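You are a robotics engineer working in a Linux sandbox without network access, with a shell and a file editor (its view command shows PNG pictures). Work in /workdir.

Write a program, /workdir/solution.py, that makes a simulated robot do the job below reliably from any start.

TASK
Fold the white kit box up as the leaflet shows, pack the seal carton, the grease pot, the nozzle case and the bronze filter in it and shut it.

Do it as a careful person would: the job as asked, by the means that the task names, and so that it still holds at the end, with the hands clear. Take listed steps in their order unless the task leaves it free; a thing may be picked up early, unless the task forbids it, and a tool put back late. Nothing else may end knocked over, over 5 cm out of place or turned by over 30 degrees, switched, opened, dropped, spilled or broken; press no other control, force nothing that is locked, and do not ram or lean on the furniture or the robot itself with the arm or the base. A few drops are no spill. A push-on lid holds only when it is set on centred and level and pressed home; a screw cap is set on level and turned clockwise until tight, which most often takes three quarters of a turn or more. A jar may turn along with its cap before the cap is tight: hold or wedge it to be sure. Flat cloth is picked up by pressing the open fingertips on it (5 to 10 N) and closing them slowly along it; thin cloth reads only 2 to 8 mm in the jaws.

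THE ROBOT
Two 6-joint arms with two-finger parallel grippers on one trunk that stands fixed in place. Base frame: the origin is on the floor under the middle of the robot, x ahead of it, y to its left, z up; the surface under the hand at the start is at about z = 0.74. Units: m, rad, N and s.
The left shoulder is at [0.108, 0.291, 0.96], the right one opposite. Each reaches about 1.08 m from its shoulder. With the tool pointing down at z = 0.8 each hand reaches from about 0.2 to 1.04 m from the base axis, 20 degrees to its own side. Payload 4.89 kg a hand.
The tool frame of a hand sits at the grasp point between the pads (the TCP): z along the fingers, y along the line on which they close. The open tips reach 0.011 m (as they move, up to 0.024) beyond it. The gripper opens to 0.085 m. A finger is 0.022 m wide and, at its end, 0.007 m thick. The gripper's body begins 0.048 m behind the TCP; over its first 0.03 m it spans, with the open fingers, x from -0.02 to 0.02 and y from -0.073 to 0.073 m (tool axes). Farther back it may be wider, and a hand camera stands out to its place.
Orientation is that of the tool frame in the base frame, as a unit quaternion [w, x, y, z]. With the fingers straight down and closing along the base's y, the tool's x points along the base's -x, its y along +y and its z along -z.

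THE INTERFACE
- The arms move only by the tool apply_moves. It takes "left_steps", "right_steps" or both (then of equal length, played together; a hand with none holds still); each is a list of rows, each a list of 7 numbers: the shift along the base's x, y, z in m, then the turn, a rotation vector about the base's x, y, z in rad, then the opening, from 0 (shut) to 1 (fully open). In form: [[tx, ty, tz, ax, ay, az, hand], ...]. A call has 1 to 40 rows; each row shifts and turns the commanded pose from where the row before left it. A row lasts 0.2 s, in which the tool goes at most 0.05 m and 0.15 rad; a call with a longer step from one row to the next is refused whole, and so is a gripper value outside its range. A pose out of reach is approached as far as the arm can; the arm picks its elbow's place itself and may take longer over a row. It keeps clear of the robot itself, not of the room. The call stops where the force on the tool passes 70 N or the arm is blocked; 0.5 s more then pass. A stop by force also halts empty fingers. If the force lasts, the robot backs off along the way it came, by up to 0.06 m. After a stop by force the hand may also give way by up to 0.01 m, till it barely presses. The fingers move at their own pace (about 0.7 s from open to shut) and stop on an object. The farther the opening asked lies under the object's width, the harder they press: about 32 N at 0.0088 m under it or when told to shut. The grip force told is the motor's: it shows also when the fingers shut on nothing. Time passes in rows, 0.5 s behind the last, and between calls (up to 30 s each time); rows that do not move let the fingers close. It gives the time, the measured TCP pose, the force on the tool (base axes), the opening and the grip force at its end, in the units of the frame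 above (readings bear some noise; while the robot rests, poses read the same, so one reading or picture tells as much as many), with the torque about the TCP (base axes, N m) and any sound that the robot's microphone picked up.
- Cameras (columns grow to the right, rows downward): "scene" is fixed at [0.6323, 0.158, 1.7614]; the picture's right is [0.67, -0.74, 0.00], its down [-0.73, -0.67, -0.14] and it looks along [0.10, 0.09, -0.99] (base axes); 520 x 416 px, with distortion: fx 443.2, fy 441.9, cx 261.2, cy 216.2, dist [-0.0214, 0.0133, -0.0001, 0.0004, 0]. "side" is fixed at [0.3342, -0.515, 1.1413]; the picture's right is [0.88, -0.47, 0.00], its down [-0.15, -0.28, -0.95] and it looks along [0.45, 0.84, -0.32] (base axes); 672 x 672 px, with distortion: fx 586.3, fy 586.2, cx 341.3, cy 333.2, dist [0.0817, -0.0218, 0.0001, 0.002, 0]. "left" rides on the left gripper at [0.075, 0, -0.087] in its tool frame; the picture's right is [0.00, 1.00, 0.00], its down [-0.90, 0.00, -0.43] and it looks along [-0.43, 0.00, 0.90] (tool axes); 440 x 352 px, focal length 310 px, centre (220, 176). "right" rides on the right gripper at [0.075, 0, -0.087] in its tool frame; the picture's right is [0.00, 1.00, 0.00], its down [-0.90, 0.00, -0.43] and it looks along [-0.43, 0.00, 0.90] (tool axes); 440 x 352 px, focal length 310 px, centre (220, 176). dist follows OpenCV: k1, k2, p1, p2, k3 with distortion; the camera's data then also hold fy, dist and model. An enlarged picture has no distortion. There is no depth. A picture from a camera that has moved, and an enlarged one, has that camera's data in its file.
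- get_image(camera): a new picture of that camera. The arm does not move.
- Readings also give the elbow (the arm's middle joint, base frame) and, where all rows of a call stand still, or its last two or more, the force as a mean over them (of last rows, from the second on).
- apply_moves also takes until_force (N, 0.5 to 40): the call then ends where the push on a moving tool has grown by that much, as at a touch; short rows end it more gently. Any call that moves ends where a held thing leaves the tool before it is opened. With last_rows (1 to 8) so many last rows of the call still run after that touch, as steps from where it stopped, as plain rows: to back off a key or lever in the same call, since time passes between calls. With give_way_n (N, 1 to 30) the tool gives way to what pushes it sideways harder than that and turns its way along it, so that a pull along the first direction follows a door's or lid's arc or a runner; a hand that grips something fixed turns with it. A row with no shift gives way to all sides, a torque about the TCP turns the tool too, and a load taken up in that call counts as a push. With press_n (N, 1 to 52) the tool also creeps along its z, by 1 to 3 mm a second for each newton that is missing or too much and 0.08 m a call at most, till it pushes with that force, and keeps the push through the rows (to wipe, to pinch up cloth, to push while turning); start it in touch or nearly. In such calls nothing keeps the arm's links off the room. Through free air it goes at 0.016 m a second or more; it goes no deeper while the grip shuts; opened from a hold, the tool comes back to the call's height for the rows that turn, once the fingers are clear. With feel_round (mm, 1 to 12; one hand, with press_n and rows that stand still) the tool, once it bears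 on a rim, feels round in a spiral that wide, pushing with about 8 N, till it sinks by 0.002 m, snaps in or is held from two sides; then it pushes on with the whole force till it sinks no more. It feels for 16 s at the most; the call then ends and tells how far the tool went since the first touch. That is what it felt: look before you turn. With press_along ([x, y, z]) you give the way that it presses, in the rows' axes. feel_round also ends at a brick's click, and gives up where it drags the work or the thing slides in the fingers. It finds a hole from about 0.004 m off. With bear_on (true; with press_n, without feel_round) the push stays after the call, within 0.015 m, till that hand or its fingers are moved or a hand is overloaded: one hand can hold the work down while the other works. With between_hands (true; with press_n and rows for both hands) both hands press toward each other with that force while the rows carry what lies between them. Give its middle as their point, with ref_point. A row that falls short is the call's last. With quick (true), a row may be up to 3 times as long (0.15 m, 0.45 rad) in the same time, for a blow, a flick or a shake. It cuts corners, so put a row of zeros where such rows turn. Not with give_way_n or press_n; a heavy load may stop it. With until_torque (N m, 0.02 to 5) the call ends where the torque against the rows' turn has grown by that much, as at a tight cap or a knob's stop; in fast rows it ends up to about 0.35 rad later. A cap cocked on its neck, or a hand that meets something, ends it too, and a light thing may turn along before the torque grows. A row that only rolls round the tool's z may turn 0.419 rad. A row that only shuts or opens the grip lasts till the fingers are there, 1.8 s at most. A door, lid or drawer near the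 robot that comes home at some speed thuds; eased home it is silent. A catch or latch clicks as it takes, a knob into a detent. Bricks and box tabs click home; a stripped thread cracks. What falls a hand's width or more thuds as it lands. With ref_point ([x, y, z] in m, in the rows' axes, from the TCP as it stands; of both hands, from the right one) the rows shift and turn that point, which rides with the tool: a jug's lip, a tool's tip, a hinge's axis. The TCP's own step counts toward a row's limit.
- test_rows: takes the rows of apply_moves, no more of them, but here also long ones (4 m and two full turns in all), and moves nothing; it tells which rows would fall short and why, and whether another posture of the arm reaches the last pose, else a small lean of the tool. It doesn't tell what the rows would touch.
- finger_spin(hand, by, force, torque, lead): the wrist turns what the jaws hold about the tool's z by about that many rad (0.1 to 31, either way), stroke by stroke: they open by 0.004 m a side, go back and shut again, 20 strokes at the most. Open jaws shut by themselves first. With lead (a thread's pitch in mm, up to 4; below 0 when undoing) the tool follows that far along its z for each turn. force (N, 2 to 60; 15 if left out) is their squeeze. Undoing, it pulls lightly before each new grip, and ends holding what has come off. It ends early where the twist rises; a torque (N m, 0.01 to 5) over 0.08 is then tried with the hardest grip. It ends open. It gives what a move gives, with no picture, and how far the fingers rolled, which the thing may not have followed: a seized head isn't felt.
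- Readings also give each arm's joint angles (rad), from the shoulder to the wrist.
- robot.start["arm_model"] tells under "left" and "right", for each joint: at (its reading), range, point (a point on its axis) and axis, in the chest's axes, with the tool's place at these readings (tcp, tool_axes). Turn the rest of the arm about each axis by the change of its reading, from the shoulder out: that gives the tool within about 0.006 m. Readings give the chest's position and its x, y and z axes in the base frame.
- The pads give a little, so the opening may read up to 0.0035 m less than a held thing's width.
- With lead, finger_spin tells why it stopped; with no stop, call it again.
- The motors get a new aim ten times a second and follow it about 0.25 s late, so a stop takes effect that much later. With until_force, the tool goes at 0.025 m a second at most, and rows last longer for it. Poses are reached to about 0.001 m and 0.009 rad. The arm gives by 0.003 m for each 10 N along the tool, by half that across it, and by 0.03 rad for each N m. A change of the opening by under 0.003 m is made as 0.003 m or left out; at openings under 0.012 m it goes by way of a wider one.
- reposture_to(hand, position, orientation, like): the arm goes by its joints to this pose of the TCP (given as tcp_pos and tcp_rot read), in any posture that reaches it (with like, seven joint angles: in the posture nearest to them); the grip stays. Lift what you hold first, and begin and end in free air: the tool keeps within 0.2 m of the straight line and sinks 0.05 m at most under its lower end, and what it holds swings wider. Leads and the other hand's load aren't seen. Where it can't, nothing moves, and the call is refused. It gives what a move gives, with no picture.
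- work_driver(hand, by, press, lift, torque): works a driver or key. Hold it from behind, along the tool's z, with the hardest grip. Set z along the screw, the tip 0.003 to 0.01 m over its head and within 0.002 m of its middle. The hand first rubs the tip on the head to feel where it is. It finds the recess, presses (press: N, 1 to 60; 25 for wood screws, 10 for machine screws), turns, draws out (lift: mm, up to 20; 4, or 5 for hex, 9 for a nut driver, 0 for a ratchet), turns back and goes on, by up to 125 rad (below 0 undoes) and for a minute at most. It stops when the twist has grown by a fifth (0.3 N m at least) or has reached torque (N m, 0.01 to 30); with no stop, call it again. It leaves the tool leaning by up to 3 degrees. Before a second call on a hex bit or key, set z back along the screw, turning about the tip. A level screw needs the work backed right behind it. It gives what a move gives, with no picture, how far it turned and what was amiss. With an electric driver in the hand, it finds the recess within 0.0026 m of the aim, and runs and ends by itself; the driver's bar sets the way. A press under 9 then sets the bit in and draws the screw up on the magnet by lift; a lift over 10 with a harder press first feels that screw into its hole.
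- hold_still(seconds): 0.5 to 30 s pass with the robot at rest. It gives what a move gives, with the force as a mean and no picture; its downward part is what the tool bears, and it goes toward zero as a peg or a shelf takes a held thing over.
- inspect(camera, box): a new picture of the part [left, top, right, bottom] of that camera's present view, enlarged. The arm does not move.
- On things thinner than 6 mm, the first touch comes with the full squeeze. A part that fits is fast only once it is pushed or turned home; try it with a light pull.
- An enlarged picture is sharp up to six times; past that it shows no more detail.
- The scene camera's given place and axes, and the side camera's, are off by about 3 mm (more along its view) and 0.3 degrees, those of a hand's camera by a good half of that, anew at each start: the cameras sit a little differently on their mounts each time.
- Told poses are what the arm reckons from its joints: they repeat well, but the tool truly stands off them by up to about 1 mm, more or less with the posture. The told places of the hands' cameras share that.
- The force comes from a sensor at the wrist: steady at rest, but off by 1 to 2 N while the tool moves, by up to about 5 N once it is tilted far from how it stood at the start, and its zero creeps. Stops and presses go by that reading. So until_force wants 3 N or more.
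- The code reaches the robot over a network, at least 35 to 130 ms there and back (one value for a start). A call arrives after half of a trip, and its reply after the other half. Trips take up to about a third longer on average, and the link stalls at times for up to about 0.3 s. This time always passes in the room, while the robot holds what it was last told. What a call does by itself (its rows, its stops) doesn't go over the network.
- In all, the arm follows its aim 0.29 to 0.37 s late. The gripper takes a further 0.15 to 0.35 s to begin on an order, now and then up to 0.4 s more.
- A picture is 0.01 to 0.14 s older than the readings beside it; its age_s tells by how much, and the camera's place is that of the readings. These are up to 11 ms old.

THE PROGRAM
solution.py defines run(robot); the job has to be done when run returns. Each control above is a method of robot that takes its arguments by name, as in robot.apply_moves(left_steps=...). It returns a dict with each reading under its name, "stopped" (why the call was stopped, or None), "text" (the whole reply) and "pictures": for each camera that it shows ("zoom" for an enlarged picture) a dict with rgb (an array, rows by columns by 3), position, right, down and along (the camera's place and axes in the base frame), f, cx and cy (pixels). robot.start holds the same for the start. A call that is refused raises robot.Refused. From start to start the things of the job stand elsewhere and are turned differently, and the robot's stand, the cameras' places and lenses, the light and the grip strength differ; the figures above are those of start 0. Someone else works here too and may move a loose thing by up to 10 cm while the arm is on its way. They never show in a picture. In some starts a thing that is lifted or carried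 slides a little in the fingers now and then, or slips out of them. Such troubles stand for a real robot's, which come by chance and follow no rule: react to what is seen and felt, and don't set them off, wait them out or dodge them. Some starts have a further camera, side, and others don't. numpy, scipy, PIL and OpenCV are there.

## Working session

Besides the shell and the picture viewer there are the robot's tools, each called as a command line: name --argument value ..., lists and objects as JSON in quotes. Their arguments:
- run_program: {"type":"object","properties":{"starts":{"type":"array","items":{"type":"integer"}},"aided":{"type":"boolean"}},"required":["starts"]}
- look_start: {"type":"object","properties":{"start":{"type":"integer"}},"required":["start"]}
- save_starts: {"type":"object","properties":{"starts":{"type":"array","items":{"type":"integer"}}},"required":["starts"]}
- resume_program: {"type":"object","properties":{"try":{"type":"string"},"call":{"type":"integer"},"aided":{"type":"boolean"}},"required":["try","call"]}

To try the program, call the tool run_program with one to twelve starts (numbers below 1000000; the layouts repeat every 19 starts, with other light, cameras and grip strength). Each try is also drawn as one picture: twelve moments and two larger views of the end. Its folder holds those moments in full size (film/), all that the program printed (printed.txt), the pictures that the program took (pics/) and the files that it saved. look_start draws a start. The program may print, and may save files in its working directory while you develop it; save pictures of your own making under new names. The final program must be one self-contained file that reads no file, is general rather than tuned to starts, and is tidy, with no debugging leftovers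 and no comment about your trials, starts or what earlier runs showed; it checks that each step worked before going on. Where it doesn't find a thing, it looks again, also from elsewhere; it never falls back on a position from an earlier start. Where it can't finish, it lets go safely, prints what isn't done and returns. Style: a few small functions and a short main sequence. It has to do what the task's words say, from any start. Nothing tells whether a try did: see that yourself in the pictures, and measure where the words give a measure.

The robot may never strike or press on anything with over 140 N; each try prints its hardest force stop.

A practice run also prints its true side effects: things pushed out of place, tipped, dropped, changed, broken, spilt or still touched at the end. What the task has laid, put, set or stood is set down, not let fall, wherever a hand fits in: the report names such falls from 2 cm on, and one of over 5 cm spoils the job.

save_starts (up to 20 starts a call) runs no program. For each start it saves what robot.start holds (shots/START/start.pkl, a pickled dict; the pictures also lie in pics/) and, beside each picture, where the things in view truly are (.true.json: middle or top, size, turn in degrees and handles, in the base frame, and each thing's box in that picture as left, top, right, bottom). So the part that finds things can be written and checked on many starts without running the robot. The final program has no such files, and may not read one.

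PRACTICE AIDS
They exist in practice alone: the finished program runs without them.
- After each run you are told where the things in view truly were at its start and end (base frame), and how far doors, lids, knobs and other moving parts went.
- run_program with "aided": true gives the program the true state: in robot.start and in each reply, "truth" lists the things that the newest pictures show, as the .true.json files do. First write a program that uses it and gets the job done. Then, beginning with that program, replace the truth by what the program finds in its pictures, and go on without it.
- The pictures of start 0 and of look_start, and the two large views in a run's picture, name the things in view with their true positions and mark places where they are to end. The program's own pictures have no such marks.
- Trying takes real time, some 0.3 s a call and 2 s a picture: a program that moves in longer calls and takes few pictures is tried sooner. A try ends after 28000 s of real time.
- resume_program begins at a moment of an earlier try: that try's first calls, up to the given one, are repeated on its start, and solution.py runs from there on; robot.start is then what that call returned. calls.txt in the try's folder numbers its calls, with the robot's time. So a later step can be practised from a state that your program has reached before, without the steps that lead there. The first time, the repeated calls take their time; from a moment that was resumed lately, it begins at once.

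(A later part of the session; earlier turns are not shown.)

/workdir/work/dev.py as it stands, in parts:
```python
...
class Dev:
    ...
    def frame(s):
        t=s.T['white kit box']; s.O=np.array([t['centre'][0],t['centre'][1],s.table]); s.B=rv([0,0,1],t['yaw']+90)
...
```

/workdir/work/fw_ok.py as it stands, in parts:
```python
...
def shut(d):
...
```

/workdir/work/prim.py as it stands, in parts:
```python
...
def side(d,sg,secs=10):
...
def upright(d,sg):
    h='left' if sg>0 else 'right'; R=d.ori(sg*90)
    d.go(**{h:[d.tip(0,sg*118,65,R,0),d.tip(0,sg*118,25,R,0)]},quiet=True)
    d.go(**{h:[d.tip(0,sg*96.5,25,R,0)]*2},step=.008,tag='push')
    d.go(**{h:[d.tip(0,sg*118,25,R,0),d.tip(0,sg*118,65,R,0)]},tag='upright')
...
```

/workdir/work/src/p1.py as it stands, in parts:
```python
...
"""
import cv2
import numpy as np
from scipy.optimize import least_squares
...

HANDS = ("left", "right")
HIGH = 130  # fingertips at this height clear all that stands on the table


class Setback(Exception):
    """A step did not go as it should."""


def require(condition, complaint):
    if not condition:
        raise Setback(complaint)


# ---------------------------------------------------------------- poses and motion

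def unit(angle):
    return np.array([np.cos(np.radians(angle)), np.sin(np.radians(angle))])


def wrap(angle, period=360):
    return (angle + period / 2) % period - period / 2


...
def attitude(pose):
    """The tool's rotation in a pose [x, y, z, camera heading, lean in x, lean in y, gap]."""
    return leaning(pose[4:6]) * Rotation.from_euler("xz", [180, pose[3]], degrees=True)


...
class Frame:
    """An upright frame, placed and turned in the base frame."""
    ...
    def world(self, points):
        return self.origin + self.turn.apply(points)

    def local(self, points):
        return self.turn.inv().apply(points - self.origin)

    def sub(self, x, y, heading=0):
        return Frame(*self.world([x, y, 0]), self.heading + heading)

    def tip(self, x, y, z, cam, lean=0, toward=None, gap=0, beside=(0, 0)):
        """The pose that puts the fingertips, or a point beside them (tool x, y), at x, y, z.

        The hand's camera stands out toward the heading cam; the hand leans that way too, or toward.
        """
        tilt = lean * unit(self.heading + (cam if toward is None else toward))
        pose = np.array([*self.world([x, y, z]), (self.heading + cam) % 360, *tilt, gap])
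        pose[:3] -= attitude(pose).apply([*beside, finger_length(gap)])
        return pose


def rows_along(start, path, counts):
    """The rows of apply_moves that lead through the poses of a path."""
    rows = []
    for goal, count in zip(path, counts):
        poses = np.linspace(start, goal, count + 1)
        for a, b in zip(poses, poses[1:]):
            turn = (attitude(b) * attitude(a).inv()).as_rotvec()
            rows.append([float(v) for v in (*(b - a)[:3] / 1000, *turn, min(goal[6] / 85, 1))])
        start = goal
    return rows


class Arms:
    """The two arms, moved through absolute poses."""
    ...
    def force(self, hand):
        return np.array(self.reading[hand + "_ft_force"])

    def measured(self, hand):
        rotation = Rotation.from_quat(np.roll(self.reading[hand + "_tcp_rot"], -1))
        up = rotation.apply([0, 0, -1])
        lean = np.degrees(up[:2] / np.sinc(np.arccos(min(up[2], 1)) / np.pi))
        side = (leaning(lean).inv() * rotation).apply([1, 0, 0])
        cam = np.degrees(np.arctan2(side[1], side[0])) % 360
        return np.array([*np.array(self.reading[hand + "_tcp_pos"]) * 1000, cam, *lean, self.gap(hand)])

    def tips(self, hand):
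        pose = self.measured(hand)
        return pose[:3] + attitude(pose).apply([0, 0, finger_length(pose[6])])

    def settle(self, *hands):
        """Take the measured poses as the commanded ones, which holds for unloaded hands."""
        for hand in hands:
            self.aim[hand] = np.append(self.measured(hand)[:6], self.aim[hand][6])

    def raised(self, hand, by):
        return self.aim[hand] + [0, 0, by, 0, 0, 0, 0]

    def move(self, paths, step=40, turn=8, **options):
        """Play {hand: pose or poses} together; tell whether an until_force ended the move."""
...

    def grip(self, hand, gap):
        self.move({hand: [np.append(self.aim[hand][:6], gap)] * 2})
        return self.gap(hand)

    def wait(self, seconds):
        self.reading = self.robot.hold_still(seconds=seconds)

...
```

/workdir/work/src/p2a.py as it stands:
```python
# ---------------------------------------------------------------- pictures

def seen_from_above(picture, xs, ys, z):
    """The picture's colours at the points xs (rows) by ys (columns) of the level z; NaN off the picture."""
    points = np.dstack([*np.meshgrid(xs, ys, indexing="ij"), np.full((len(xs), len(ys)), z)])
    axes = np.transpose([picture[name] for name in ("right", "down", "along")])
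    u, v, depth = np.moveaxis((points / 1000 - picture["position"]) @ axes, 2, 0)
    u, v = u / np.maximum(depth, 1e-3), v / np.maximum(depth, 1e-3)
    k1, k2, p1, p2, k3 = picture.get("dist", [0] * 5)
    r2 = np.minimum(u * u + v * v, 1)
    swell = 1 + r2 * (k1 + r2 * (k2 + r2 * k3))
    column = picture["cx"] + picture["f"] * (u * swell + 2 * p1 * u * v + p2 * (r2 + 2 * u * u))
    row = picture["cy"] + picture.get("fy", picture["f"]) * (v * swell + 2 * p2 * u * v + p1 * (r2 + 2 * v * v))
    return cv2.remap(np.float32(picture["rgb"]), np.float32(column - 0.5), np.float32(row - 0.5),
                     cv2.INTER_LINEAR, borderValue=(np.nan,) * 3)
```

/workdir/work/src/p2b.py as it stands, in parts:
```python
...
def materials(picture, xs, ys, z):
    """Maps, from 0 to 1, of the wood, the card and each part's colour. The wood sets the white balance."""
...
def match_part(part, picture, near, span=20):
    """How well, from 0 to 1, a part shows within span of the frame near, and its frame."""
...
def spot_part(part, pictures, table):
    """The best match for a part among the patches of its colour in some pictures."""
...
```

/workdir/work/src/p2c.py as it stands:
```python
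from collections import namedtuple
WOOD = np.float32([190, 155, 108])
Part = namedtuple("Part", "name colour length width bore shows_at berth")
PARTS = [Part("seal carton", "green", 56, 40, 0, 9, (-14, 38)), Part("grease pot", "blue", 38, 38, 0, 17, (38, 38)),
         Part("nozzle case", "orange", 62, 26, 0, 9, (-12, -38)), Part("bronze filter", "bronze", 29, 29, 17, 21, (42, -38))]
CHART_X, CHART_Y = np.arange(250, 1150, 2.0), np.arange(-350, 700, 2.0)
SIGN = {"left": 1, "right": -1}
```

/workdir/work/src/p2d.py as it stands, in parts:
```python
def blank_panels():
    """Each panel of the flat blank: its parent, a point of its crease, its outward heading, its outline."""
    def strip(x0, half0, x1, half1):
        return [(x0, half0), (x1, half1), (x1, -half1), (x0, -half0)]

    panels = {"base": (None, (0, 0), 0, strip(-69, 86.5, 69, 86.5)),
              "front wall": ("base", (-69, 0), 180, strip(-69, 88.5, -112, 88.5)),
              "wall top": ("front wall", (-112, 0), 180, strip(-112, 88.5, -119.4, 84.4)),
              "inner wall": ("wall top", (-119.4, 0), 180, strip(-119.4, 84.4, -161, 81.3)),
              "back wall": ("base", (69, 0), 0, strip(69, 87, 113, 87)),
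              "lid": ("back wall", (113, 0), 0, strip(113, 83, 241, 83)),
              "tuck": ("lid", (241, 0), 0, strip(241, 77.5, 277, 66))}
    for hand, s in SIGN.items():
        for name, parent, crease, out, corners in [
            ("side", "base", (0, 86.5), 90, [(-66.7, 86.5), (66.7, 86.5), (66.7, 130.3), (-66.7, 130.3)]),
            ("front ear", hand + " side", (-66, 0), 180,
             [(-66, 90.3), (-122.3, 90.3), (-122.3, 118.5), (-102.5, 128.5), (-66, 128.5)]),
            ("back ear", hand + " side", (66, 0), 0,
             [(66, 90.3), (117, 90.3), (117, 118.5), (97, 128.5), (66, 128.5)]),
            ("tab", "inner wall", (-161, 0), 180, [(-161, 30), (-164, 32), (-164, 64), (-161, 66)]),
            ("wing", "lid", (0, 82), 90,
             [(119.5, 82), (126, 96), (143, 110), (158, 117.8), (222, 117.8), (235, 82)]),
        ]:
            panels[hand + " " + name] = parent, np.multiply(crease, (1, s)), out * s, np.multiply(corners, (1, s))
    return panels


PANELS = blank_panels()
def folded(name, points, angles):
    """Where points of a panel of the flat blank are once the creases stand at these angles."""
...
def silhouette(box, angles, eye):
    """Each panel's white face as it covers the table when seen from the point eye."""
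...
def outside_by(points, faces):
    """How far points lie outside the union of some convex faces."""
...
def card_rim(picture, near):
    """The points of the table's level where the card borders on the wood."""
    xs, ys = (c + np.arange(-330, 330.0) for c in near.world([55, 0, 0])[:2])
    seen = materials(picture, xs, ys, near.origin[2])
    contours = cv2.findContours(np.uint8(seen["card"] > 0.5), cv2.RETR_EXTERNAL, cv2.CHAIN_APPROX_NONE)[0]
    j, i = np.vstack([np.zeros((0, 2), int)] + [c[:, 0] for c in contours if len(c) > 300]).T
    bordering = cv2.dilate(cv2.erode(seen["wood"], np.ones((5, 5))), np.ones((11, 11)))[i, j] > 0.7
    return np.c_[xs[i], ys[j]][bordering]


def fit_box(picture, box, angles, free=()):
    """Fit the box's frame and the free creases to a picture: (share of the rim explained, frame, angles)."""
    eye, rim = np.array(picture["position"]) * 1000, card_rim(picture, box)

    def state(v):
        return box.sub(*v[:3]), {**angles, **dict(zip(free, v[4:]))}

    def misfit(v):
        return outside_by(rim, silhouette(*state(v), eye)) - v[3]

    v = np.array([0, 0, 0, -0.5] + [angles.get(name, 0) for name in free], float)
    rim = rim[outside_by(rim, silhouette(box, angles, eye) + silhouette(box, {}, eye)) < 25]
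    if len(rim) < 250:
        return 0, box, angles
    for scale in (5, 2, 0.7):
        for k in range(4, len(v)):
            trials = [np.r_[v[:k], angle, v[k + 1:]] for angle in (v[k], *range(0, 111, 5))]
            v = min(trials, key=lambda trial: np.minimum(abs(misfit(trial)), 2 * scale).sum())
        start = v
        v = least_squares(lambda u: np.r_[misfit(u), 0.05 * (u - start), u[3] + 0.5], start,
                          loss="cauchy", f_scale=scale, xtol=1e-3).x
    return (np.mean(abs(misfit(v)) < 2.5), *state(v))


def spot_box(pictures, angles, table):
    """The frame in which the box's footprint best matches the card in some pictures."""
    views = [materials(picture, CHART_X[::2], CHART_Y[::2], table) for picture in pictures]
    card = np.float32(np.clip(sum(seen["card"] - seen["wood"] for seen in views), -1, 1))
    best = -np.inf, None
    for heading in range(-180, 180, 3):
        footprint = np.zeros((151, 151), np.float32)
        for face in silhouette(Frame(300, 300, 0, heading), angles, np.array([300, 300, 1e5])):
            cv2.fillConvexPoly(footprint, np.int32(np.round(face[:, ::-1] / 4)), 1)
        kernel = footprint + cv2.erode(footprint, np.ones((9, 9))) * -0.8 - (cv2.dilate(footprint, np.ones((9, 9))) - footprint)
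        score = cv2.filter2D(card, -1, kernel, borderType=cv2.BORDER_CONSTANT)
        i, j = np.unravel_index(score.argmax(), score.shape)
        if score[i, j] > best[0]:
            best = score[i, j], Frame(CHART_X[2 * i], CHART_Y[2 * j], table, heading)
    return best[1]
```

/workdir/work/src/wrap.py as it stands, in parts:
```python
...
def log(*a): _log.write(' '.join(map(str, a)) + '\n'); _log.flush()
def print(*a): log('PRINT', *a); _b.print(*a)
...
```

```bash
cd /workdir/work/src && python3 - <<'E'
s=open('p1.py').read()
head,rest=s.split('HANDS = ("left", "right")\nHIGH = 130  # fingertips at this height clear all that stands on the table\n')
head=head.replace('import cv2\n','from collections import namedtuple\n\nimport cv2\n')
consts='''HANDS = ("left", "right")
SIGN = {"left": 1, "right": -1}
OTHER = {"left": "right", "right": "left"}
HIGH = 120  # fingertips at this height clear the bottles and the box's walls
WOOD = np.float32([190, 155, 108])  # pictures are balanced so that the table has this colour
CHART_X, CHART_Y = np.arange(250, 1150, 2.0), np.arange(-350, 700, 2.0)  # the area that is searched

# shows_at: the height of the part's colour; berth: its place in the box
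Part = namedtuple("Part", "name colour length width bore shows_at berth")
PARTS = [Part("nozzle case", "orange", 62, 26, 0, 9, (-10, -38)),
         Part("bronze filter", "bronze", 29, 29, 17, 21, (42, -38)),
         Part("seal carton", "green", 56, 40, 0, 9, (-14, 34)),
         Part("grease pot", "blue", 38, 38, 0, 17, (39, 34))]
'''
rest=rest.replace('''    def tip(self, x, y, z, cam, lean=0, toward=None, gap=0, beside=(0, 0)):''','''    def tip(self, x, y, z, cam, lean=0, roll=0, gap=0, beside=(0, 0)):''')
rest=rest.replace('''        The hand's camera stands out toward the heading cam; the hand leans that way too, or toward.
        """
        tilt = lean * unit(self.heading + (cam if toward is None else toward))
''','''        The hand's camera stands out toward the heading cam. The hand leans that way by lean,
        and toward cam + 90 by roll.
        """
        tilt = lean * unit(self.heading + cam) + roll * unit(self.heading + cam + 90)
''')
rest=rest.replace('''    def raised(self, hand, by):
        return self.aim[hand] + [0, 0, by, 0, 0, 0, 0]

''','')
rest=rest.replace('''def rows_along(''','''def raised(pose, by):
    return pose + [0, 0, by, 0, 0, 0, 0]


def opened(pose, gap):
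    return np.append(pose[:6], gap)


def rows_along(''')
rest=rest.replace("np.append(self.measured(hand)[:6], self.aim[hand][6])","opened(self.measured(hand), self.aim[hand][6])").replace("[np.append(self.aim[hand][:6], gap)] * 2","[opened(self.aim[hand], gap)] * 2")
rest=rest.replace('''    def grip(self, hand, gap):''','''    def travel(self, paths):
        """Move through free air and come to rest."""
        self.move({hand: [*np.atleast_2d(path), *[np.atleast_2d(path)[-1]] * 2] for hand, path in paths.items()})
        self.settle(*paths)

    def lower(self, hand, pose):
        """Feel the way to a pose; tell whether something was touched before it."""
        return self.move({hand: pose}, step=5, until_force=4)

    def grip(self, hand, gap):''')
open('p1.py','w').write(head+consts+rest)
s=open('p2d.py').read()
for a,b in [('69, 87, 113, 87','69, 87, 112.3, 87'),('(113, 0), 0, strip(113, 83, 241, 83)','(112.3, 0), 0, strip(112.3, 82.5, 240, 82.5)'),('(241, 0), 0, strip(241, 77.5, 277, 66)','(240, 0), 0, strip(240, 77, 275, 65.5)'),
 ('(-66.7, 86.5), (66.7, 86.5), (66.7, 130.3), (-66.7, 130.3)','(-66.3, 86.5), (66.3, 86.5), (66.3, 129.7), (-66.3, 129.7)'),
 ('(-66, 90.3), (-122.3, 90.3), (-122.3, 118.5), (-102.5, 128.5), (-66, 128.5)','(-66, 90), (-121.4, 90), (-121.4, 118), (-102, 127.7), (-66, 127.7)'),
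 ('(66, 90.3), (117, 90.3), (117, 118.5), (97, 128.5), (66, 128.5)','(66, 90), (116, 90), (116, 118), (96.5, 127.7), (66, 127.7)'),
 ('-69, 88.5, -112, 88.5','-69, 88, -112, 88'),('-112, 88.5, -119.4, 84.4','-112, 88, -119, 84'),('(-119.4, 0), 180, strip(-119.4, 84.4, -161, 81.3)','(-119, 0), 180, strip(-119, 84, -160, 81)'),
 ('(-161, 0), 180, [(-161, 30), (-164, 32), (-164, 64), (-161, 66)]','(-160, 0), 180, [(-160, 30), (-163, 32), (-163, 64), (-160, 66)]'),
 ('(119.5, 82), (126, 96), (143, 110), (158, 117.8), (222, 117.8), (235, 82)','(118.7, 82), (125, 95.5), (142, 109.5), (157, 117), (220.5, 117), (233.5, 82)')]:
    assert a in s,a; s=s.replace(a,b)
a=s.index('def fit_box'); b=s.index('def spot_box')
s=s[:a]+'''def fit_box(picture, box, angles, free):
    """Fit the box's frame and the free creases to a picture: (share of the rim explained, frame, angles)."""
    eye, rim = np.array(picture["position"]) * 1000, card_rim(picture, box)
    rim = rim[outside_by(rim, silhouette(box, angles, eye) + silhouette(box, {}, eye)) < 20]
    if len(rim) < 200:
        return 0, box, angles

    def state(v):
        return box.sub(*v[:3]), {**angles, **dict(zip(free, v[5:]))}

    def misfit(v):  # v: shift, turn, blur of the rim, the picture's scale error in %, creases
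        return outside_by(rim + (rim - eye[:2]) * v[4] / 100, silhouette(*state(v), eye)) - v[3]

    v = np.array([0, 0, 0, 0.5, 0] + [angles.get(name, 0) for name in free], float)
    for scale in (5, 2, 0.7):
        for k in range(5, len(v)):
            trials = np.array([np.r_[v[:k], angle, v[k + 1:]] for angle in (v[k], *range(0, 111, 5))])
            costs = np.array([np.minimum(abs(misfit(trial)), 2 * scale).sum() for trial in trials])
            v = trials[costs.argmin() if costs.min() < costs[0] - 20 * scale else 0]
        v = least_squares(lambda u: np.r_[misfit(u), 0.1 * (u - v), [u[3] - 0.5, u[4] / 4] * 20], v,
                          loss="cauchy", f_scale=scale, xtol=1e-3).x
    return (np.mean(abs(misfit(v)) < 2.5), *state(v))


def footprint(box, angles, xs, ys, names=PANELS):
    """Which of the cells xs by ys lie under these panels."""
    cells = np.zeros((len(xs), len(ys)), np.uint8)
    for name, face in zip(PANELS, silhouette(box, angles, box.world([0, 0, 1e5]))):
        if name in names:
            cv2.fillConvexPoly(cells, np.int32(np.round((face - [xs[0], ys[0]])[:, ::-1] / (xs[1] - xs[0]))), 1)
    return cells


def spot_box(pictures, angles, table):
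    """The frame in which the box's footprint best matches the card in some pictures."""
    views = [materials(picture, CHART_X[::2], CHART_Y[::2], table) for picture in pictures]
    card = np.float32(np.clip(sum(seen["card"] - seen["wood"] for seen in views), -1, 1))
    cells, margin, best = np.arange(-300, 301, 4), np.ones((9, 9)), (-np.inf, None)
    for heading in range(-180, 180, 3):
        under = np.float32(footprint(Frame(0, 0, 0, heading), angles, cells, cells))
        kernel = 2 * under - 0.8 * cv2.erode(under, margin) - cv2.dilate(under, margin)
        score = cv2.filter2D(card, -1, kernel, borderType=cv2.BORDER_CONSTANT)
        i, j = np.unravel_index(score.argmax(), score.shape)
        if score[i, j] > best[0]:
            best = score[i, j], Frame(CHART_X[2 * i], CHART_Y[2 * j], table, heading)
    return best[1]


'''
s=s.replace("cv2.dilate(cv2.erode(seen[\"wood\"], np.ones((5, 5))), np.ones((11, 11)))","cv2.dilate(cv2.erode(seen[\"wood\"], np.ones((3, 3))), np.ones((9, 9)))")
open('p2d.py','w').write('# ---------------------------------------------------------------- the box in pictures\n\n'+s)
E
rm p2c.py
cat > p3.py <<'E'
# ---------------------------------------------------------------- looking

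class Job:
    """The arms, and what is known of the table, the box and the parts."""

    def __init__(self, robot):
        self.arms = Arms(robot)
        self.table = Frame(0, 0, 740)
        self.front = self.row = self.wood = self.box = None
        self.angles, self.parts, self.offset, self.clicked = {}, {}, np.zeros(3), False

    def rest(self):
        return {"left": self.table.tip(450, 360, 220, 180), "right": self.table.tip(450, -220, 220, 180)}

    def angle(self, crease):
        return self.angles.get(crease, 0)


def view(job, hand, x, y, height, cam=90, lean=-25, gap=0):
    """A picture by a hand's camera from above x, y; it looks straight down at the default lean."""
    pose = job.table.tip(x, y, height, cam, lean, gap=gap)
    pose[:3] = job.table.world([x, y, height]) - attitude(pose).apply([75, 0, -87])
    job.arms.travel({**job.rest(), hand: pose})
    picture = job.arms.picture(hand)
    return {**picture, "position": picture["position"] + job.offset / 1000 * (hand == "left")}


def chart(job, height=480):
    """Look over the whole table, and note where its bare wood and its edges are."""
    pictures = [view(job, hand, 620, y, height, gap=85) for hand, y in (("right", -110), ("left", 150), ("left", 400))]
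    wood = np.max([materials(picture, CHART_X, CHART_Y, job.table.origin[2])["wood"] for picture in pictures], axis=0)
    job.wood = cv2.medianBlur(np.uint8(wood > 0.5), 3)
    require(job.wood.mean() > 0.05, "the table is not in view")
    job.front = CHART_X[job.wood.sum(axis=1) > 60][0]
    job.row = min(CHART_Y[job.wood.sum(axis=0) > 60][-1] - 170, 470)  # farther out, the forearm would meet a wall
    return pictures


def find_parts(job):
    """Find all four parts; look from lower down and through the scene camera for any that does not show."""
    pictures = chart(job)
    for more in (lambda: [], lambda: chart(job, 380), lambda: [job.arms.picture("scene")]):
        pictures += more()
        found = {part: spot_part(part, pictures, job.table.origin[2]) for part in PARTS}
        missing = [part.name for part, (score, _) in found.items() if score < 0.4]
        if not missing:
            job.parts = {part: place for part, (_, place) in found.items()}
            job.box = job.box or spot_box(pictures, job.angles, job.table.origin[2])
            return
    raise Setback("not found: " + ", ".join(missing))


def look(job, *free, eye=(55, -15, 400), cam=90, lean=-25):
    """Measure the box's place and the angles of the free creases; search for the box if it is not there."""
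    for _ in range(2):
        x, y, _ = job.box.world([*eye[:2], 0])
        picture = view(job, "left", min(x, 720), y, eye[2], cam, lean)
        share, box, angles = fit_box(picture, job.box, job.angles, free)
        log('   fit %.2f (%.1f %.1f %.2f)' % (share, *box.origin[:2], box.heading), {k: round(angles[k], 1) for k in free if k in angles})
        if share > 0.7:
            job.box, job.angles = box, angles
            return picture
        job.box = spot_box(chart(job) + [job.arms.picture("scene")], job.angles, job.table.origin[2])
    raise Setback("the box does not look as it should")


def calibrate(job):
    """Two opposite views of the blank tell how far the left camera sits off its told place."""
    look(job, eye=(55, 15, 400), cam=270)
    opposite = job.box.origin
    look(job)
    job.offset = (opposite - job.box.origin) / 2


# ---------------------------------------------------------------- touching

def lift(job, *hands, height=HIGH):
    arms, level = job.arms, job.table.origin[2] + height
    arms.travel({hand: raised(arms.aim[hand], max(level - arms.tips(hand)[2], 10)) for hand in hands})


def touch(job, hand, pose):
    """Bring a hand down on a surface that it should meet at this pose."""
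    job.arms.move({hand: raised(pose, 45)})
    touched = job.arms.lower(hand, raised(pose, -10))
    require(touched and abs(job.arms.aim[hand][2] - pose[2]) < 8, "a fingertip did not land where it should")


def hold_down(job, hand, pose):
    """Press the card to the table at this pose and keep pressing."""
    touch(job, hand, pose)
    job.arms.move({hand: [job.arms.aim[hand]] * 5}, press_n=30, press_along=[0, 0, -1], bear_on=True)


def feel_table(job):
    """Find the table's height with a fingertip."""
    chart(job)
    pose = free_spot(job).tip(0, 0, 0, 180)
    job.arms.travel({"left": [raised(pose, HIGH), raised(pose, 40)]})
    require(job.arms.lower("left", raised(pose, -30)), "the table is not felt")
    job.table = Frame(0, 0, job.arms.tips("left")[2] + 0.3)
    log('   table', job.table.origin, job.front, job.row)
    lift(job, "left")


def let_go(job):
    """Set down and release whatever is held, and take both hands up."""
    arms = job.arms
    for hand in HANDS:
        if arms.gap(hand) > arms.aim[hand][6] + 2:
            if arms.gap(hand) > 15:
                arms.lower(hand, raised(arms.aim[hand], -80))
            arms.grip(hand, min(arms.gap(hand) + 20, 85))
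    lift(job, *HANDS, height=200 if job.angle("back wall") > 20 else HIGH)


# ---------------------------------------------------------------- moving the parts

def free_spot(job):
    """A bare place in the row that runs along the table's left side."""
    room = cv2.distanceTransform(np.uint8(job.wood | (CHART_X < job.front + 6)[:, None]), cv2.DIST_L2, 5) * 2
    room = np.minimum(room[:, np.searchsorted(CHART_Y, job.row)], 62)
    room[(CHART_X < job.front + 50) | (CHART_X > min(job.front + 390, 910))] = 0
    return job.table.sub(CHART_X[room.argmax()], job.row)


def obstacles(job):
    """The cells of the chart where something stands."""
    flat = [name for name in PANELS if folded(name, np.c_[PANELS[name][3], [0] * len(PANELS[name][3])], job.angles)[:, 2].max() < 10]
    card = footprint(job.box, job.angles, CHART_X, CHART_Y, flat)
    card = cv2.erode(card, np.ones((9, 9))) if job.angle("front wall") > 45 else cv2.dilate(card, np.ones((9, 9)))
    return cv2.morphologyEx(np.uint8(~(job.wood | card).astype(bool) & (CHART_X > job.front + 6)[:, None]),
                            cv2.MORPH_OPEN, np.ones((3, 3)))


def choose_grasp(job, part, packing):
    """The left hand's camera heading, lean and the width between its pads that best clear the neighbours."""
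    place, blocked, options = job.parts[part], obstacles(job), []
    shoulder = np.array(job.arms.robot.start["arm_model"]["left"]["point"][0][:2]) * 1000
    for turn in range(0, 360, 90 if part.length > part.width else 15):
        cam, width = (place.heading + turn) % 360, part.length if turn % 180 else part.width
        out, along = np.meshgrid(np.arange(width / 2 + 10, 74, 2), np.arange(-18, 19, 3))
        points = np.vstack([place.sub(0, 0, turn).world(np.c_[along.ravel(), s * out.ravel(), 0 * out.ravel()]) for s in (1, -1)])
        hits = blocked[np.searchsorted(CHART_X[:-1], points[:, 0]), np.searchsorted(CHART_Y[:-1], points[:, 1])]
        crowding = np.mean(hits * np.tile(np.where(out.ravel() < width / 2 + 22, 40, 10), 2))
        for lean in (0, 20, 35):
            wrist = place.origin[:2] + 262 * np.sin(np.radians(lean)) * unit(cam)
            if 45 <= cam <= 315 and wrist[1] < job.row + 12 and np.linalg.norm(wrist - shoulder) < 880:
                awkward = (width > part.width) * (2 if packing else 0.15) + lean / 200 + abs(cam - 225) / 2000
                options.append((crowding + awkward, cam, lean, width))
    require(options, f"the {part.name} is out of reach")
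    log('   grasp', part.name, place.origin[:2], place.heading, [np.round(o, 2).tolist() for o in sorted(options)[:2]])
    return min(options)[1:]


def carry(job, part, packing=False):
    """Take a part to its berth in the box, or else to the row. It stays as low as it can on the way."""
    arms, place = job.arms, job.parts[part]
    cam, lean, width = choose_grasp(job, part, packing)

    def over(frame, height, heading, gap=width - 8):
        low_corner = 11 * np.sin(np.radians(lean))
        return opened(Frame(*frame.origin).tip(0, 0, 6 + low_corner + height, heading, lean, gap=width), gap)

    wide = min(width + 24, 85)
    arms.travel({"left": [over(place, HIGH, cam, wide), over(place, 50, cam, wide)]})
    score, seen = match_part(part, arms.picture("left"), place, 12)
    log('   hover %.2f' % score, seen.origin[:2] - place.origin[:2], seen.heading - place.heading)
    require(score > 0.3 and abs(wrap(seen.heading - place.heading, 180)) < 15, f"the {part.name} is not where it was")
    require(not arms.lower("left", over(seen, 0, cam, wide)), f"the fingers met something over the {part.name}")
    require(abs(arms.grip("left", width - 8) - width + 1) < 4, f"the {part.name} is not held squarely")

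    if packing and width == part.width and lean <= 20:
        goal, turned = job.box.sub(*part.berth), job.box.heading + 180
    else:
        goal, turned = free_spot(job), 270 if width == part.width else 180
    height = 56 if job.angle("front wall") > 45 else 30
    halt = job.table.sub(goal.origin[0], job.row - 90)
    arms.move({"left": [over(seen, height, cam), over(halt, height, cam), over(halt, height, turned),
                        over(goal, height, turned)]}, step=25)
    arms.lower("left", over(goal, -8, turned))
    if arms.aim["left"][2] > over(goal, 15, turned)[2]:
        arms.move({"left": [over(goal, height, turned), over(halt, height, turned)]}, step=25)
        raise Setback(f"something is in the way of the {part.name}")
    arms.grip("left", min(width + 14, 85))
    lift(job, "left")


def parts_in_the_way(job):
    return sorted((part for part in PARTS if job.parts[part].origin[1] < job.row - 25),
                  key=lambda part: -job.parts[part].origin[1])


def parts_aside(job):
    find_parts(job)
    return not parts_in_the_way(job)


def set_a_part_aside(job):
    carry(job, parts_in_the_way(job)[0])


def packed(job, part):
    find_parts(job)
    look(job, "back wall", "lid", eye=FRONT_EYE)
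    return np.linalg.norm(job.box.local(job.parts[part].origin)[:2] - part.berth) < 12


def pack(job, part):
    carry(job, part, packing=True)


# ---------------------------------------------------------------- sliding the blank into place

def work_place(job):
    """Where both hands reach all round the box, with its front wall's flap over the table's edge."""
    return job.table.sub(max(job.front + 80, 490), 170)


def blank_in_place(job):
    look(job)
    x, y, _ = work_place(job).local(job.box.origin)
    return abs(x) < 5 and abs(y) < 10 and abs(wrap(job.box.heading)) < 2.5


def slide_blank(job):
    """Press two fingertips on the blank and slide it. A large turn is made in the middle of the table."""
    arms, start = job.arms, np.array([*job.box.origin[:2], wrap(job.box.heading)])
    if abs(start[2]) < 36:
        turn, way = -start[2], np.linspace(start, [*work_place(job).origin[:2], 0], 5)
    else:
        turn, middle = np.clip(-start[2], -70, 70), np.array([job.front + 160, job.row - 285])
        way = [start] + [[*middle - 57 * unit(heading), heading] for heading in np.linspace(start[2], start[2] + turn, 9)]
    spread = 95 * unit(100 - turn / 2 - start[2])
    paths = {}
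    for hand in HANDS:
        points = [job.table.sub(*place).sub(*([15, 0] + SIGN[hand] * spread)).origin for place in way]
        paths[hand] = np.array([Frame(*point).tip(0, 0, 7, 135 * SIGN[hand], 20) for point in points])
    arms.travel({hand: raised(paths[hand][0], HIGH) for hand in HANDS})
    for hand in HANDS:
        touch(job, hand, paths[hand][0])
    arms.move({hand: raised(path, arms.aim[hand][2] - 5 - path[0, 2]) for hand, path in paths.items()}, step=12)
    job.box = job.table.sub(*way[-1])
    lift(job, *HANDS)


E
cat > p4.py <<'E'
# ---------------------------------------------------------------- folding

FRONT_EYE = (-60, -15, 400)  # from here the front wall shows against the table


def underside(angle, radius):
    """A point (out, up) from a crease on the outer face of its flap."""
    return radius * unit(angle) + 1.5 * unit(angle - 90) + [0, 1.5]


def push(job, hand, flap, cam, points, step=10):
    """Lead the near lower edge of the upright closed fingers through points (out, up) from a crease."""
    half = 6.5 if cam else 11
    job.arms.move({hand: [flap.tip(out + half, 0, up, cam) for out, up in points]}, step=step)


def peel(job, hand, flap, cam, length, bite=18, to=52, sag=0):
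    """Raise a flat flap: press the fingers' back against its edge, and swing the edge up by friction."""
    arms = job.arms
    push(job, hand, flap, cam, [(length + 6, 30)], step=40)
    zero = arms.force(hand)

    def pressure():
        return flap.turn.inv().apply(arms.force(hand) - zero)[0]

    on_table = arms.lower(hand, flap.tip(length + 12.5, 0, -3 - (sag == 0) * 7, cam))
    level = flap.local(arms.tips(hand))[2] - 0.3 * on_table
    require(level < 2, "a fingertip did not land beside the flap")
    out = length - 3
    for _ in range(5):
        push(job, hand, flap, cam, [(out, level)], step=3)
        if pressure() > bite - 2:
            break
        out -= min(5, (bite - pressure()) / 2.5)
    edge = flap.local(arms.tips(hand))[0] - 6.5
    require(pressure() > bite - 4 and abs(edge - length) < 7, "the flap's edge is not felt")
    arc = [(edge - min(sag, 0.07 * a)) * unit(a) + [out - edge, level] for a in np.linspace(0, to, 14)[1:]]
    push(job, hand, flap, cam, arc, step=4)
    require(pressure() > 2.5, "the flap slipped off the fingers")


def take_hold(job, hand, hover, holder):
    """Bring a hand to its hover pose, and hold the card down with the other."""
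    job.arms.travel({hand: hover, OTHER[hand]: raised(holder, HIGH)})
    hold_down(job, OTHER[hand], holder)


def side_up(job, hand):
    look(job, hand + " side")
    return job.angle(hand + " side") > 84


def fold_side(job, hand):
    """Card springs back, so the side is bent nearly flat and held there a while."""
    s, flap = SIGN[hand], job.box.sub(0, 86.5 * SIGN[hand], 90 * SIGN[hand])
    take_hold(job, hand, flap.tip(60, 0, 90, 90 * s), job.box.tip(0, -43 * s, 5, -90 * s, 17, gap=42))
    if job.angle(hand + " side") < 17:
        peel(job, hand, flap, 90 * s, 43.5)
    push(job, hand, flap, 90 * s, [(52, 34)])
    push(job, hand, flap, 0, [(54, 34), (54, 12 if job.angle(hand + " side") > 30 else 12)], step=40)
    push(job, hand, flap, 0, [(28, 14)] + [underside(a, 33) for a in (60, 75, 90, 105, 120, 135, 145, 158)])
    job.arms.wait(10)
    push(job, hand, flap, 0, [underside(a, 33) for a in (140, 120, 100, 80, 60)] + [(30, 30)])
    job.angles[hand + " side"] = 90
    lift(job, *HANDS)


def ears_in(job, hand):
    look(job, hand + " side", hand + " front ear", hand + " back ear")
    return min(job.angle(hand + " front ear"), job.angle(hand + " back ear")) > 55


def fold_ears(job, hand):
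    """Sweep each ear of a side round its crease, then set the side upright."""
    arms, box, s = job.arms, job.box, SIGN[hand]
    take_hold(job, hand, box.tip(-94, 135 * s, 90, 90 * s), box.tip(0, -43 * s, 5, -90 * s, 17, gap=42))
    for ear, end in ((hand + " front ear", -1), (hand + " back ear", 1)):
        def at(along, inward, z):
            return box.tip(end * (66 + along), s * (86.5 - inward), z, 90 * s)

        def arc(*angles):
            return [at(*38 * unit(a), 11 + np.interp(a, [0, 70, 103, 138], [0, 3, 3, 1])) for a in angles]

        if job.angle(ear) <= 55:
            arms.move({hand: [at(28, -48, 65), at(28, -48, 11)]})
            arms.move({hand: arc(-30, -10, 10, 30, 50, 70, 90, 110, 125, 151, 151)}, step=15)
            arms.move({hand: arc(120, 95, 70, 40) + [at(32, 26, 65)]}, step=30)
            job.angles[ear] = 86
    arms.move({hand: [box.tip(0, 118 * s, z, 90 * s) for z in (65, 25)]})
    arms.move({hand: [box.tip(0, y * s, 25, 90 * s) for y in (96.5, 96.5, 96.5, 118)]}, step=8)
    lift(job, *HANDS)


def front_locked(job):
    look(job, *["front wall"] * job.clicked, eye=FRONT_EYE)
    return job.clicked and job.angle("front wall") > 84


def roll_front_wall(job):
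    """Raise the front flap and curl its inner wall over the ears; it springs half back."""
    arms, box = job.arms, job.box
    flap = box.sub(-69, 0, 180)
    if job.angle("front wall") < 17:
        peel(job, "right", flap, 90, 91.5, bite=13, to=70, sag=2.5)
        job.angles["front wall"] = 32
        push(job, "right", flap, 90, [(50, 76), (75, 60), (105, 60)])
    arms.move({"right": box.tip(-178, -10, 28, -90)})
    arms.move({"right": [box.tip(-82 - 90 * unit(a)[0], -10, 90 * unit(a)[1] - 21, -90) for a in (37, 50, 65, 80)]}, step=12)
    curl = [(-80, 72, 3), (-66, 71, 6), (-54, 66, 10), (-43, 59, 10), (-32, 56, 10), (-23, 55, 10), (-25, 54, 10),
            (-27, 53, 10), (-29, 52, 10), (-29, 47, 10), (-29, 42, 10), (-30, 36, 10), (-32, 31, 10), (-35, 26, 10),
            (-37, 20, 5), (-40, 16, 0)]
    arms.move({"right": [box.tip(x, -10, z, -90, roll=-tilt) for x, z, tilt in curl]}, step=4)
    arms.wait(4)
    arms.move({"right": [box.tip(x, -10, z, -90, roll=-10) for x, z in ((-25, 25), (-25, 60), (-50, 100))]}, step=10)
    job.angles.update({"front wall": 51, "wall top": 56, "inner wall": 34})


def squeeze_front_wall(job):
    """Slip the open fingers down over the curled wall and close them on its two layers."""
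    arms = job.arms

    def astride(x, z, tilt, gap):
        return job.box.tip(x, -10, z, -90, roll=-tilt, gap=gap, beside=(0, gap / 2))

    arms.move({"right": [astride(-106, 90, 25, 68)] * 5 + [astride(-106, 30, 25, 68)]}, step=20)
    for way in [(-88, 34, 25, 68), (-72, 38, 25, 55), (-71, 38, 25, 40), (-71, 36, 15, 40), (-71, 30, 10, 39),
                (-71, 22, 6, 37), (-71, 14, 3, 34), (-71, 7, 0, 33)]:
        arms.move({"right": [astride(*way)] * 3}, step=8)
    lift(job, "left", height=90)
    for gap in (27, 22, 17, 11):
        arms.move({"right": [astride(-71, 7, 0, gap)] * 4})
    thickness = arms.grip("right", 0)
    arms.move({"right": raised(arms.aim["right"], -4)}, step=2)
    arms.grip("right", 30)
    lift(job, "right", height=70)
    require(7 < thickness < 12, "the inner wall did not come down")
    job.angles.update({"front wall": 90, "wall top": 90, "inner wall": 90})


def fold_front_wall(job):
    """Roll the front wall over the ears, then press on its top until the tabs click."""
    arms, box = job.arms, job.box
    if job.angle("front wall") <= 84:
        take_hold(job, "right", box.tip(-178, 0, HIGH, -90), box.tip(22, 5, 8, 45, 30))
        roll_front_wall(job)
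        squeeze_front_wall(job)
    for y in (0, 45, -45):
        arms.travel({"right": [box.tip(-62, y, 70, -90)] * 4, "left": [box.tip(60, 200, HIGH, 90)] * 4})
        arms.move({"right": [box.tip(-62, y, z, -90) for z in (50, 35, 35, 35, 55)]}, step=2)
        if "click" in arms.reading["text"]:
            job.clicked = True
            break
    lift(job, "right")


def wing_up(job, hand):
    look(job, hand + " wing")
    return job.angle(hand + " wing") > 88


def fold_wing(job, hand):
    """The wing is pressed flat on the lid, from where it springs back to just past upright."""
    arms, s, flap = job.arms, SIGN[hand], job.box.sub(180, 82 * SIGN[hand], 90 * SIGN[hand])
    take_hold(job, hand, flap.tip(52, 0, 70, 90 * s), job.box.tip(180, -45 * s, 5, -90 * s, 17, gap=42))
    again = job.angle(hand + " wing") > 70
    if job.angle(hand + " wing") < 17:
        peel(job, hand, flap, 90 * s, 35.5)
    push(job, hand, flap, 90 * s, [(46, 30)])
    push(job, hand, flap, 0, [(46, 30), (46, 10)], step=40)
    push(job, hand, flap, 0, [(22, 11)] + [underside(a, 25) for a in range(60, 166, 15)])
    arms.move({hand: [arms.aim[hand]] * (40 if again else 10)}, press_n=22)
    push(job, hand, flap, 0, [underside(a, 25) for a in range(150, 69, -20)] + [(25, 30), (25, 60)])
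    job.angles[hand + " wing"] = 95
    lift(job, *HANDS, height=90)


def tuck_up(job):
    look(job, "tuck")
    return job.angle("tuck") > 42


def fold_tuck(job):
    """The tuck is creased only lightly: its spring against the front wall is what keeps the lid shut."""
    flap = job.box.sub(240, 0)
    take_hold(job, "left", flap.tip(48, 0, 65, 90), job.box.tip(185, -10, 8, -135, 30))
    if job.angle("tuck") < 17:
        peel(job, "left", flap, 90, 35.5)
    push(job, "left", flap, 90, [(42, 30), (42, 10)], step=40)
    push(job, "left", flap, 90, [(22, 11)] + [underside(a, 25) for a in range(60, 121, 15)])
    push(job, "left", flap, 90, [underside(a, 25) for a in (100, 80, 60)] + [(35, 30), (35, 60)])
    job.angles["tuck"] = 56
    lift(job, *HANDS, height=70)


def lid_up(job):
    look(job, "back wall", "lid")
    return job.angle("back wall") > 30


def raise_lid(job):
    """Take the left wing, and swing the back wall upright by it for a while."""
    arms, box = job.arms, job.box

    def on_wing(wall, slope, gap, back=0):
        x, z = [69, 1.5] + 44 * unit(wall) + 37 * unit(slope) + 14 * unit(slope + 90) + back * unit(slope + 60)
        return box.tip(x, 80.5, z, 180, slope - 30, 4, gap)

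    wall, slope = job.angle("back wall"), job.angle("back wall") + job.angle("lid")
    take_hold(job, "left", on_wing(wall, slope, 30, 80), box.tip(20, -4, 8, -135, 25))
    arms.move({"left": on_wing(wall, slope, 30)}, step=20)
    require(arms.grip("left", 0) > 0.5, "the wing is not between the fingers")
    arms.move({"left": [on_wing(a, 0.82 * a, 0) for a in np.linspace(wall, 88, 10)]}, step=6, turn=4)
    arms.wait(5)
    arms.move({"left": [on_wing(a, 75, 0) for a in (75, 60, 50)]}, step=8, turn=4)
    arms.grip("left", 30)
    arms.move({"left": on_wing(50, 75, 30, 60)})
    job.angles.update({"back wall": 41, "lid": 5})
    lift(job, "right")
    lift(job, "left", height=200)


# ---------------------------------------------------------------- shutting

def lid_shut(job):
    if job.angle("back wall") < 70:
        look(job, "back wall", "lid", eye=FRONT_EYE)
        return False
    look(job, "lid", eye=(-40, 200, 300), lean=25)
    return job.angle("lid") > 87


def shut_lid(job):
    """The left hand brings the lid over and pins its crease; the right one steadies the box, then feeds the tuck in."""
    arms, box = job.arms, job.box

    def before(x, z):
        return box.tip(x, 0, z, 180, 30, beside=(-11, 0))

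    def behind(x, z, lean=0):
        return box.tip(x, 0, z, 180, -lean, beside=(11, 0))

    def on_crease(slope, deep):
        x, z = [70, 45.5 - deep] + 5 * unit(180 - slope) + 1.5 * unit(90 - slope)
        return box.tip(x, 0, z, 180, -slope)

    arms.travel({"right": [before(-64, 100)] * 2, "left": [box.tip(150, 40, 230, 180), behind(240, 200)]})
    touch(job, "right", before(-64, 44))
    arms.move({"right": raised(arms.aim["right"], -9), "left": behind(235, 90)})
    arms.move({"left": [behind(*way) for way in [(200, 100), (160, 122), (130, 135), (100, 143), (70, 145), (35, 135),
                                                 (15, 105, 5), (25, 75, 12), (42, 60, 20)]]}, step=10)
    arms.move({"left": [on_crease(22, 0), on_crease(22, 10)]}, step=4)
    job.angles.update({"back wall": 90, "lid": 70})
    arms.move({"right": raised(arms.aim["right"], 12)}, step=4)
    arms.travel({"right": [before(-100, 60), before(-100, 100), before(-76, 100)]})
    arms.move({"right": [before(-64, 83), before(-56, 77), before(-48, 74)]}, step=3)
    arms.move({"right": [before(-47, 68), before(-48, 62), before(-50, 56)],
               "left": [on_crease(slope, 10) for slope in (19, 16, 13)]}, step=2)
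    arms.move({"left": on_crease(9, 12)}, step=2, turn=1)
    arms.move({"right": [before(-80, 62), before(-100, 120)]}, step=20)
    arms.move({"left": on_crease(3, 12)}, step=2, turn=1)
    arms.move({"right": [box.tip(-35, 0, z, 180, 30) for z in (100, 70)]})
    arms.move({"right": box.tip(-35, 0, 51, 180, 30)}, step=3)
    arms.move({"left": [raised(arms.aim["left"], 14), box.tip(100, 0, 140, 180)]}, step=10)
    job.angles.update({"lid": 90, "tuck": 90})
    lift(job, "right")


# ---------------------------------------------------------------- the job

def achieve(job, what, done, act, *args, tries=3):
    """Look, and act until what is seen shows the step done."""
    for tries_left in range(tries, -1, -1):
        try:
            if done(job, *args):
                return
            if tries_left:
                act(job, *args)
        except Setback as trouble:
            print(f"Trouble ({what}): {trouble}.")
            let_go(job)
    raise Setback(what)


def run(robot):
    job = Job(robot)
    try:
        feel_table(job)
        achieve(job, "set the parts aside", parts_aside, set_a_part_aside, tries=9)
        achieve(job, "slide the blank into place", blank_in_place, slide_blank, tries=7)
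        calibrate(job)
        for hand in ("right", "left"):
            achieve(job, f"fold the {hand} side up", side_up, fold_side, hand)
        for hand in ("right", "left"):
            achieve(job, f"fold the {hand} ears in", ears_in, fold_ears, hand)
        achieve(job, "lock the front wall", front_locked, fold_front_wall)
        for hand in ("right", "left"):
            achieve(job, f"fold the {hand} wing up", wing_up, fold_wing, hand)
        achieve(job, "fold the tuck up", tuck_up, fold_tuck)
        achieve(job, "raise the lid", lid_up, raise_lid)
        for part in PARTS:
            achieve(job, f"pack the {part.name}", packed, pack, part, tries=5)
        achieve(job, "shut the lid", lid_shut, shut_lid)
        print("The box is folded, packed and shut.")
    except Setback as trouble:
        print(f"Not done: {trouble}, and all that follows it.")
    job.arms.travel(job.rest())
E
cat > ../mk.sh <<'E'
#!/bin/bash
# dev build: program + optional dev snippet + logging wrapper
cd /workdir/work/src; cat p1.py p2a.py p2b.py p2d.py p3.py p4.py $1 wrap.py > /workdir/solution.py; python3 -m py_compile /workdir/solution.py && python3 -m pyflakes /workdir/solution.py 2>/dev/null | head; rm -rf /workdir/__pycache__
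E
chmod +x ../mk.sh
cat > d2.py <<'E'


_achieve = achieve
def achieve(job, what, *a, **k):
    log('==', what)
    try: _achieve(job, what, *a, **{**k, 'tries': k.get('tries', 1)})
    finally: _pickle.dump((job.table.origin, job.front, job.row, job.box and (job.box.origin, job.box.heading), job.angles, job.offset), open('state_%d.pkl' % job.arms.robot.n, 'wb'))
    if what == STOP_AFTER: raise Setback('dev stop')
E
(cat d2.py; echo 'STOP_AFTER = "fold the left ears in"') > d.py; ../mk.sh d.py; wc -l /workdir/solution.py
```

```text
990 /workdir/solution.py
```

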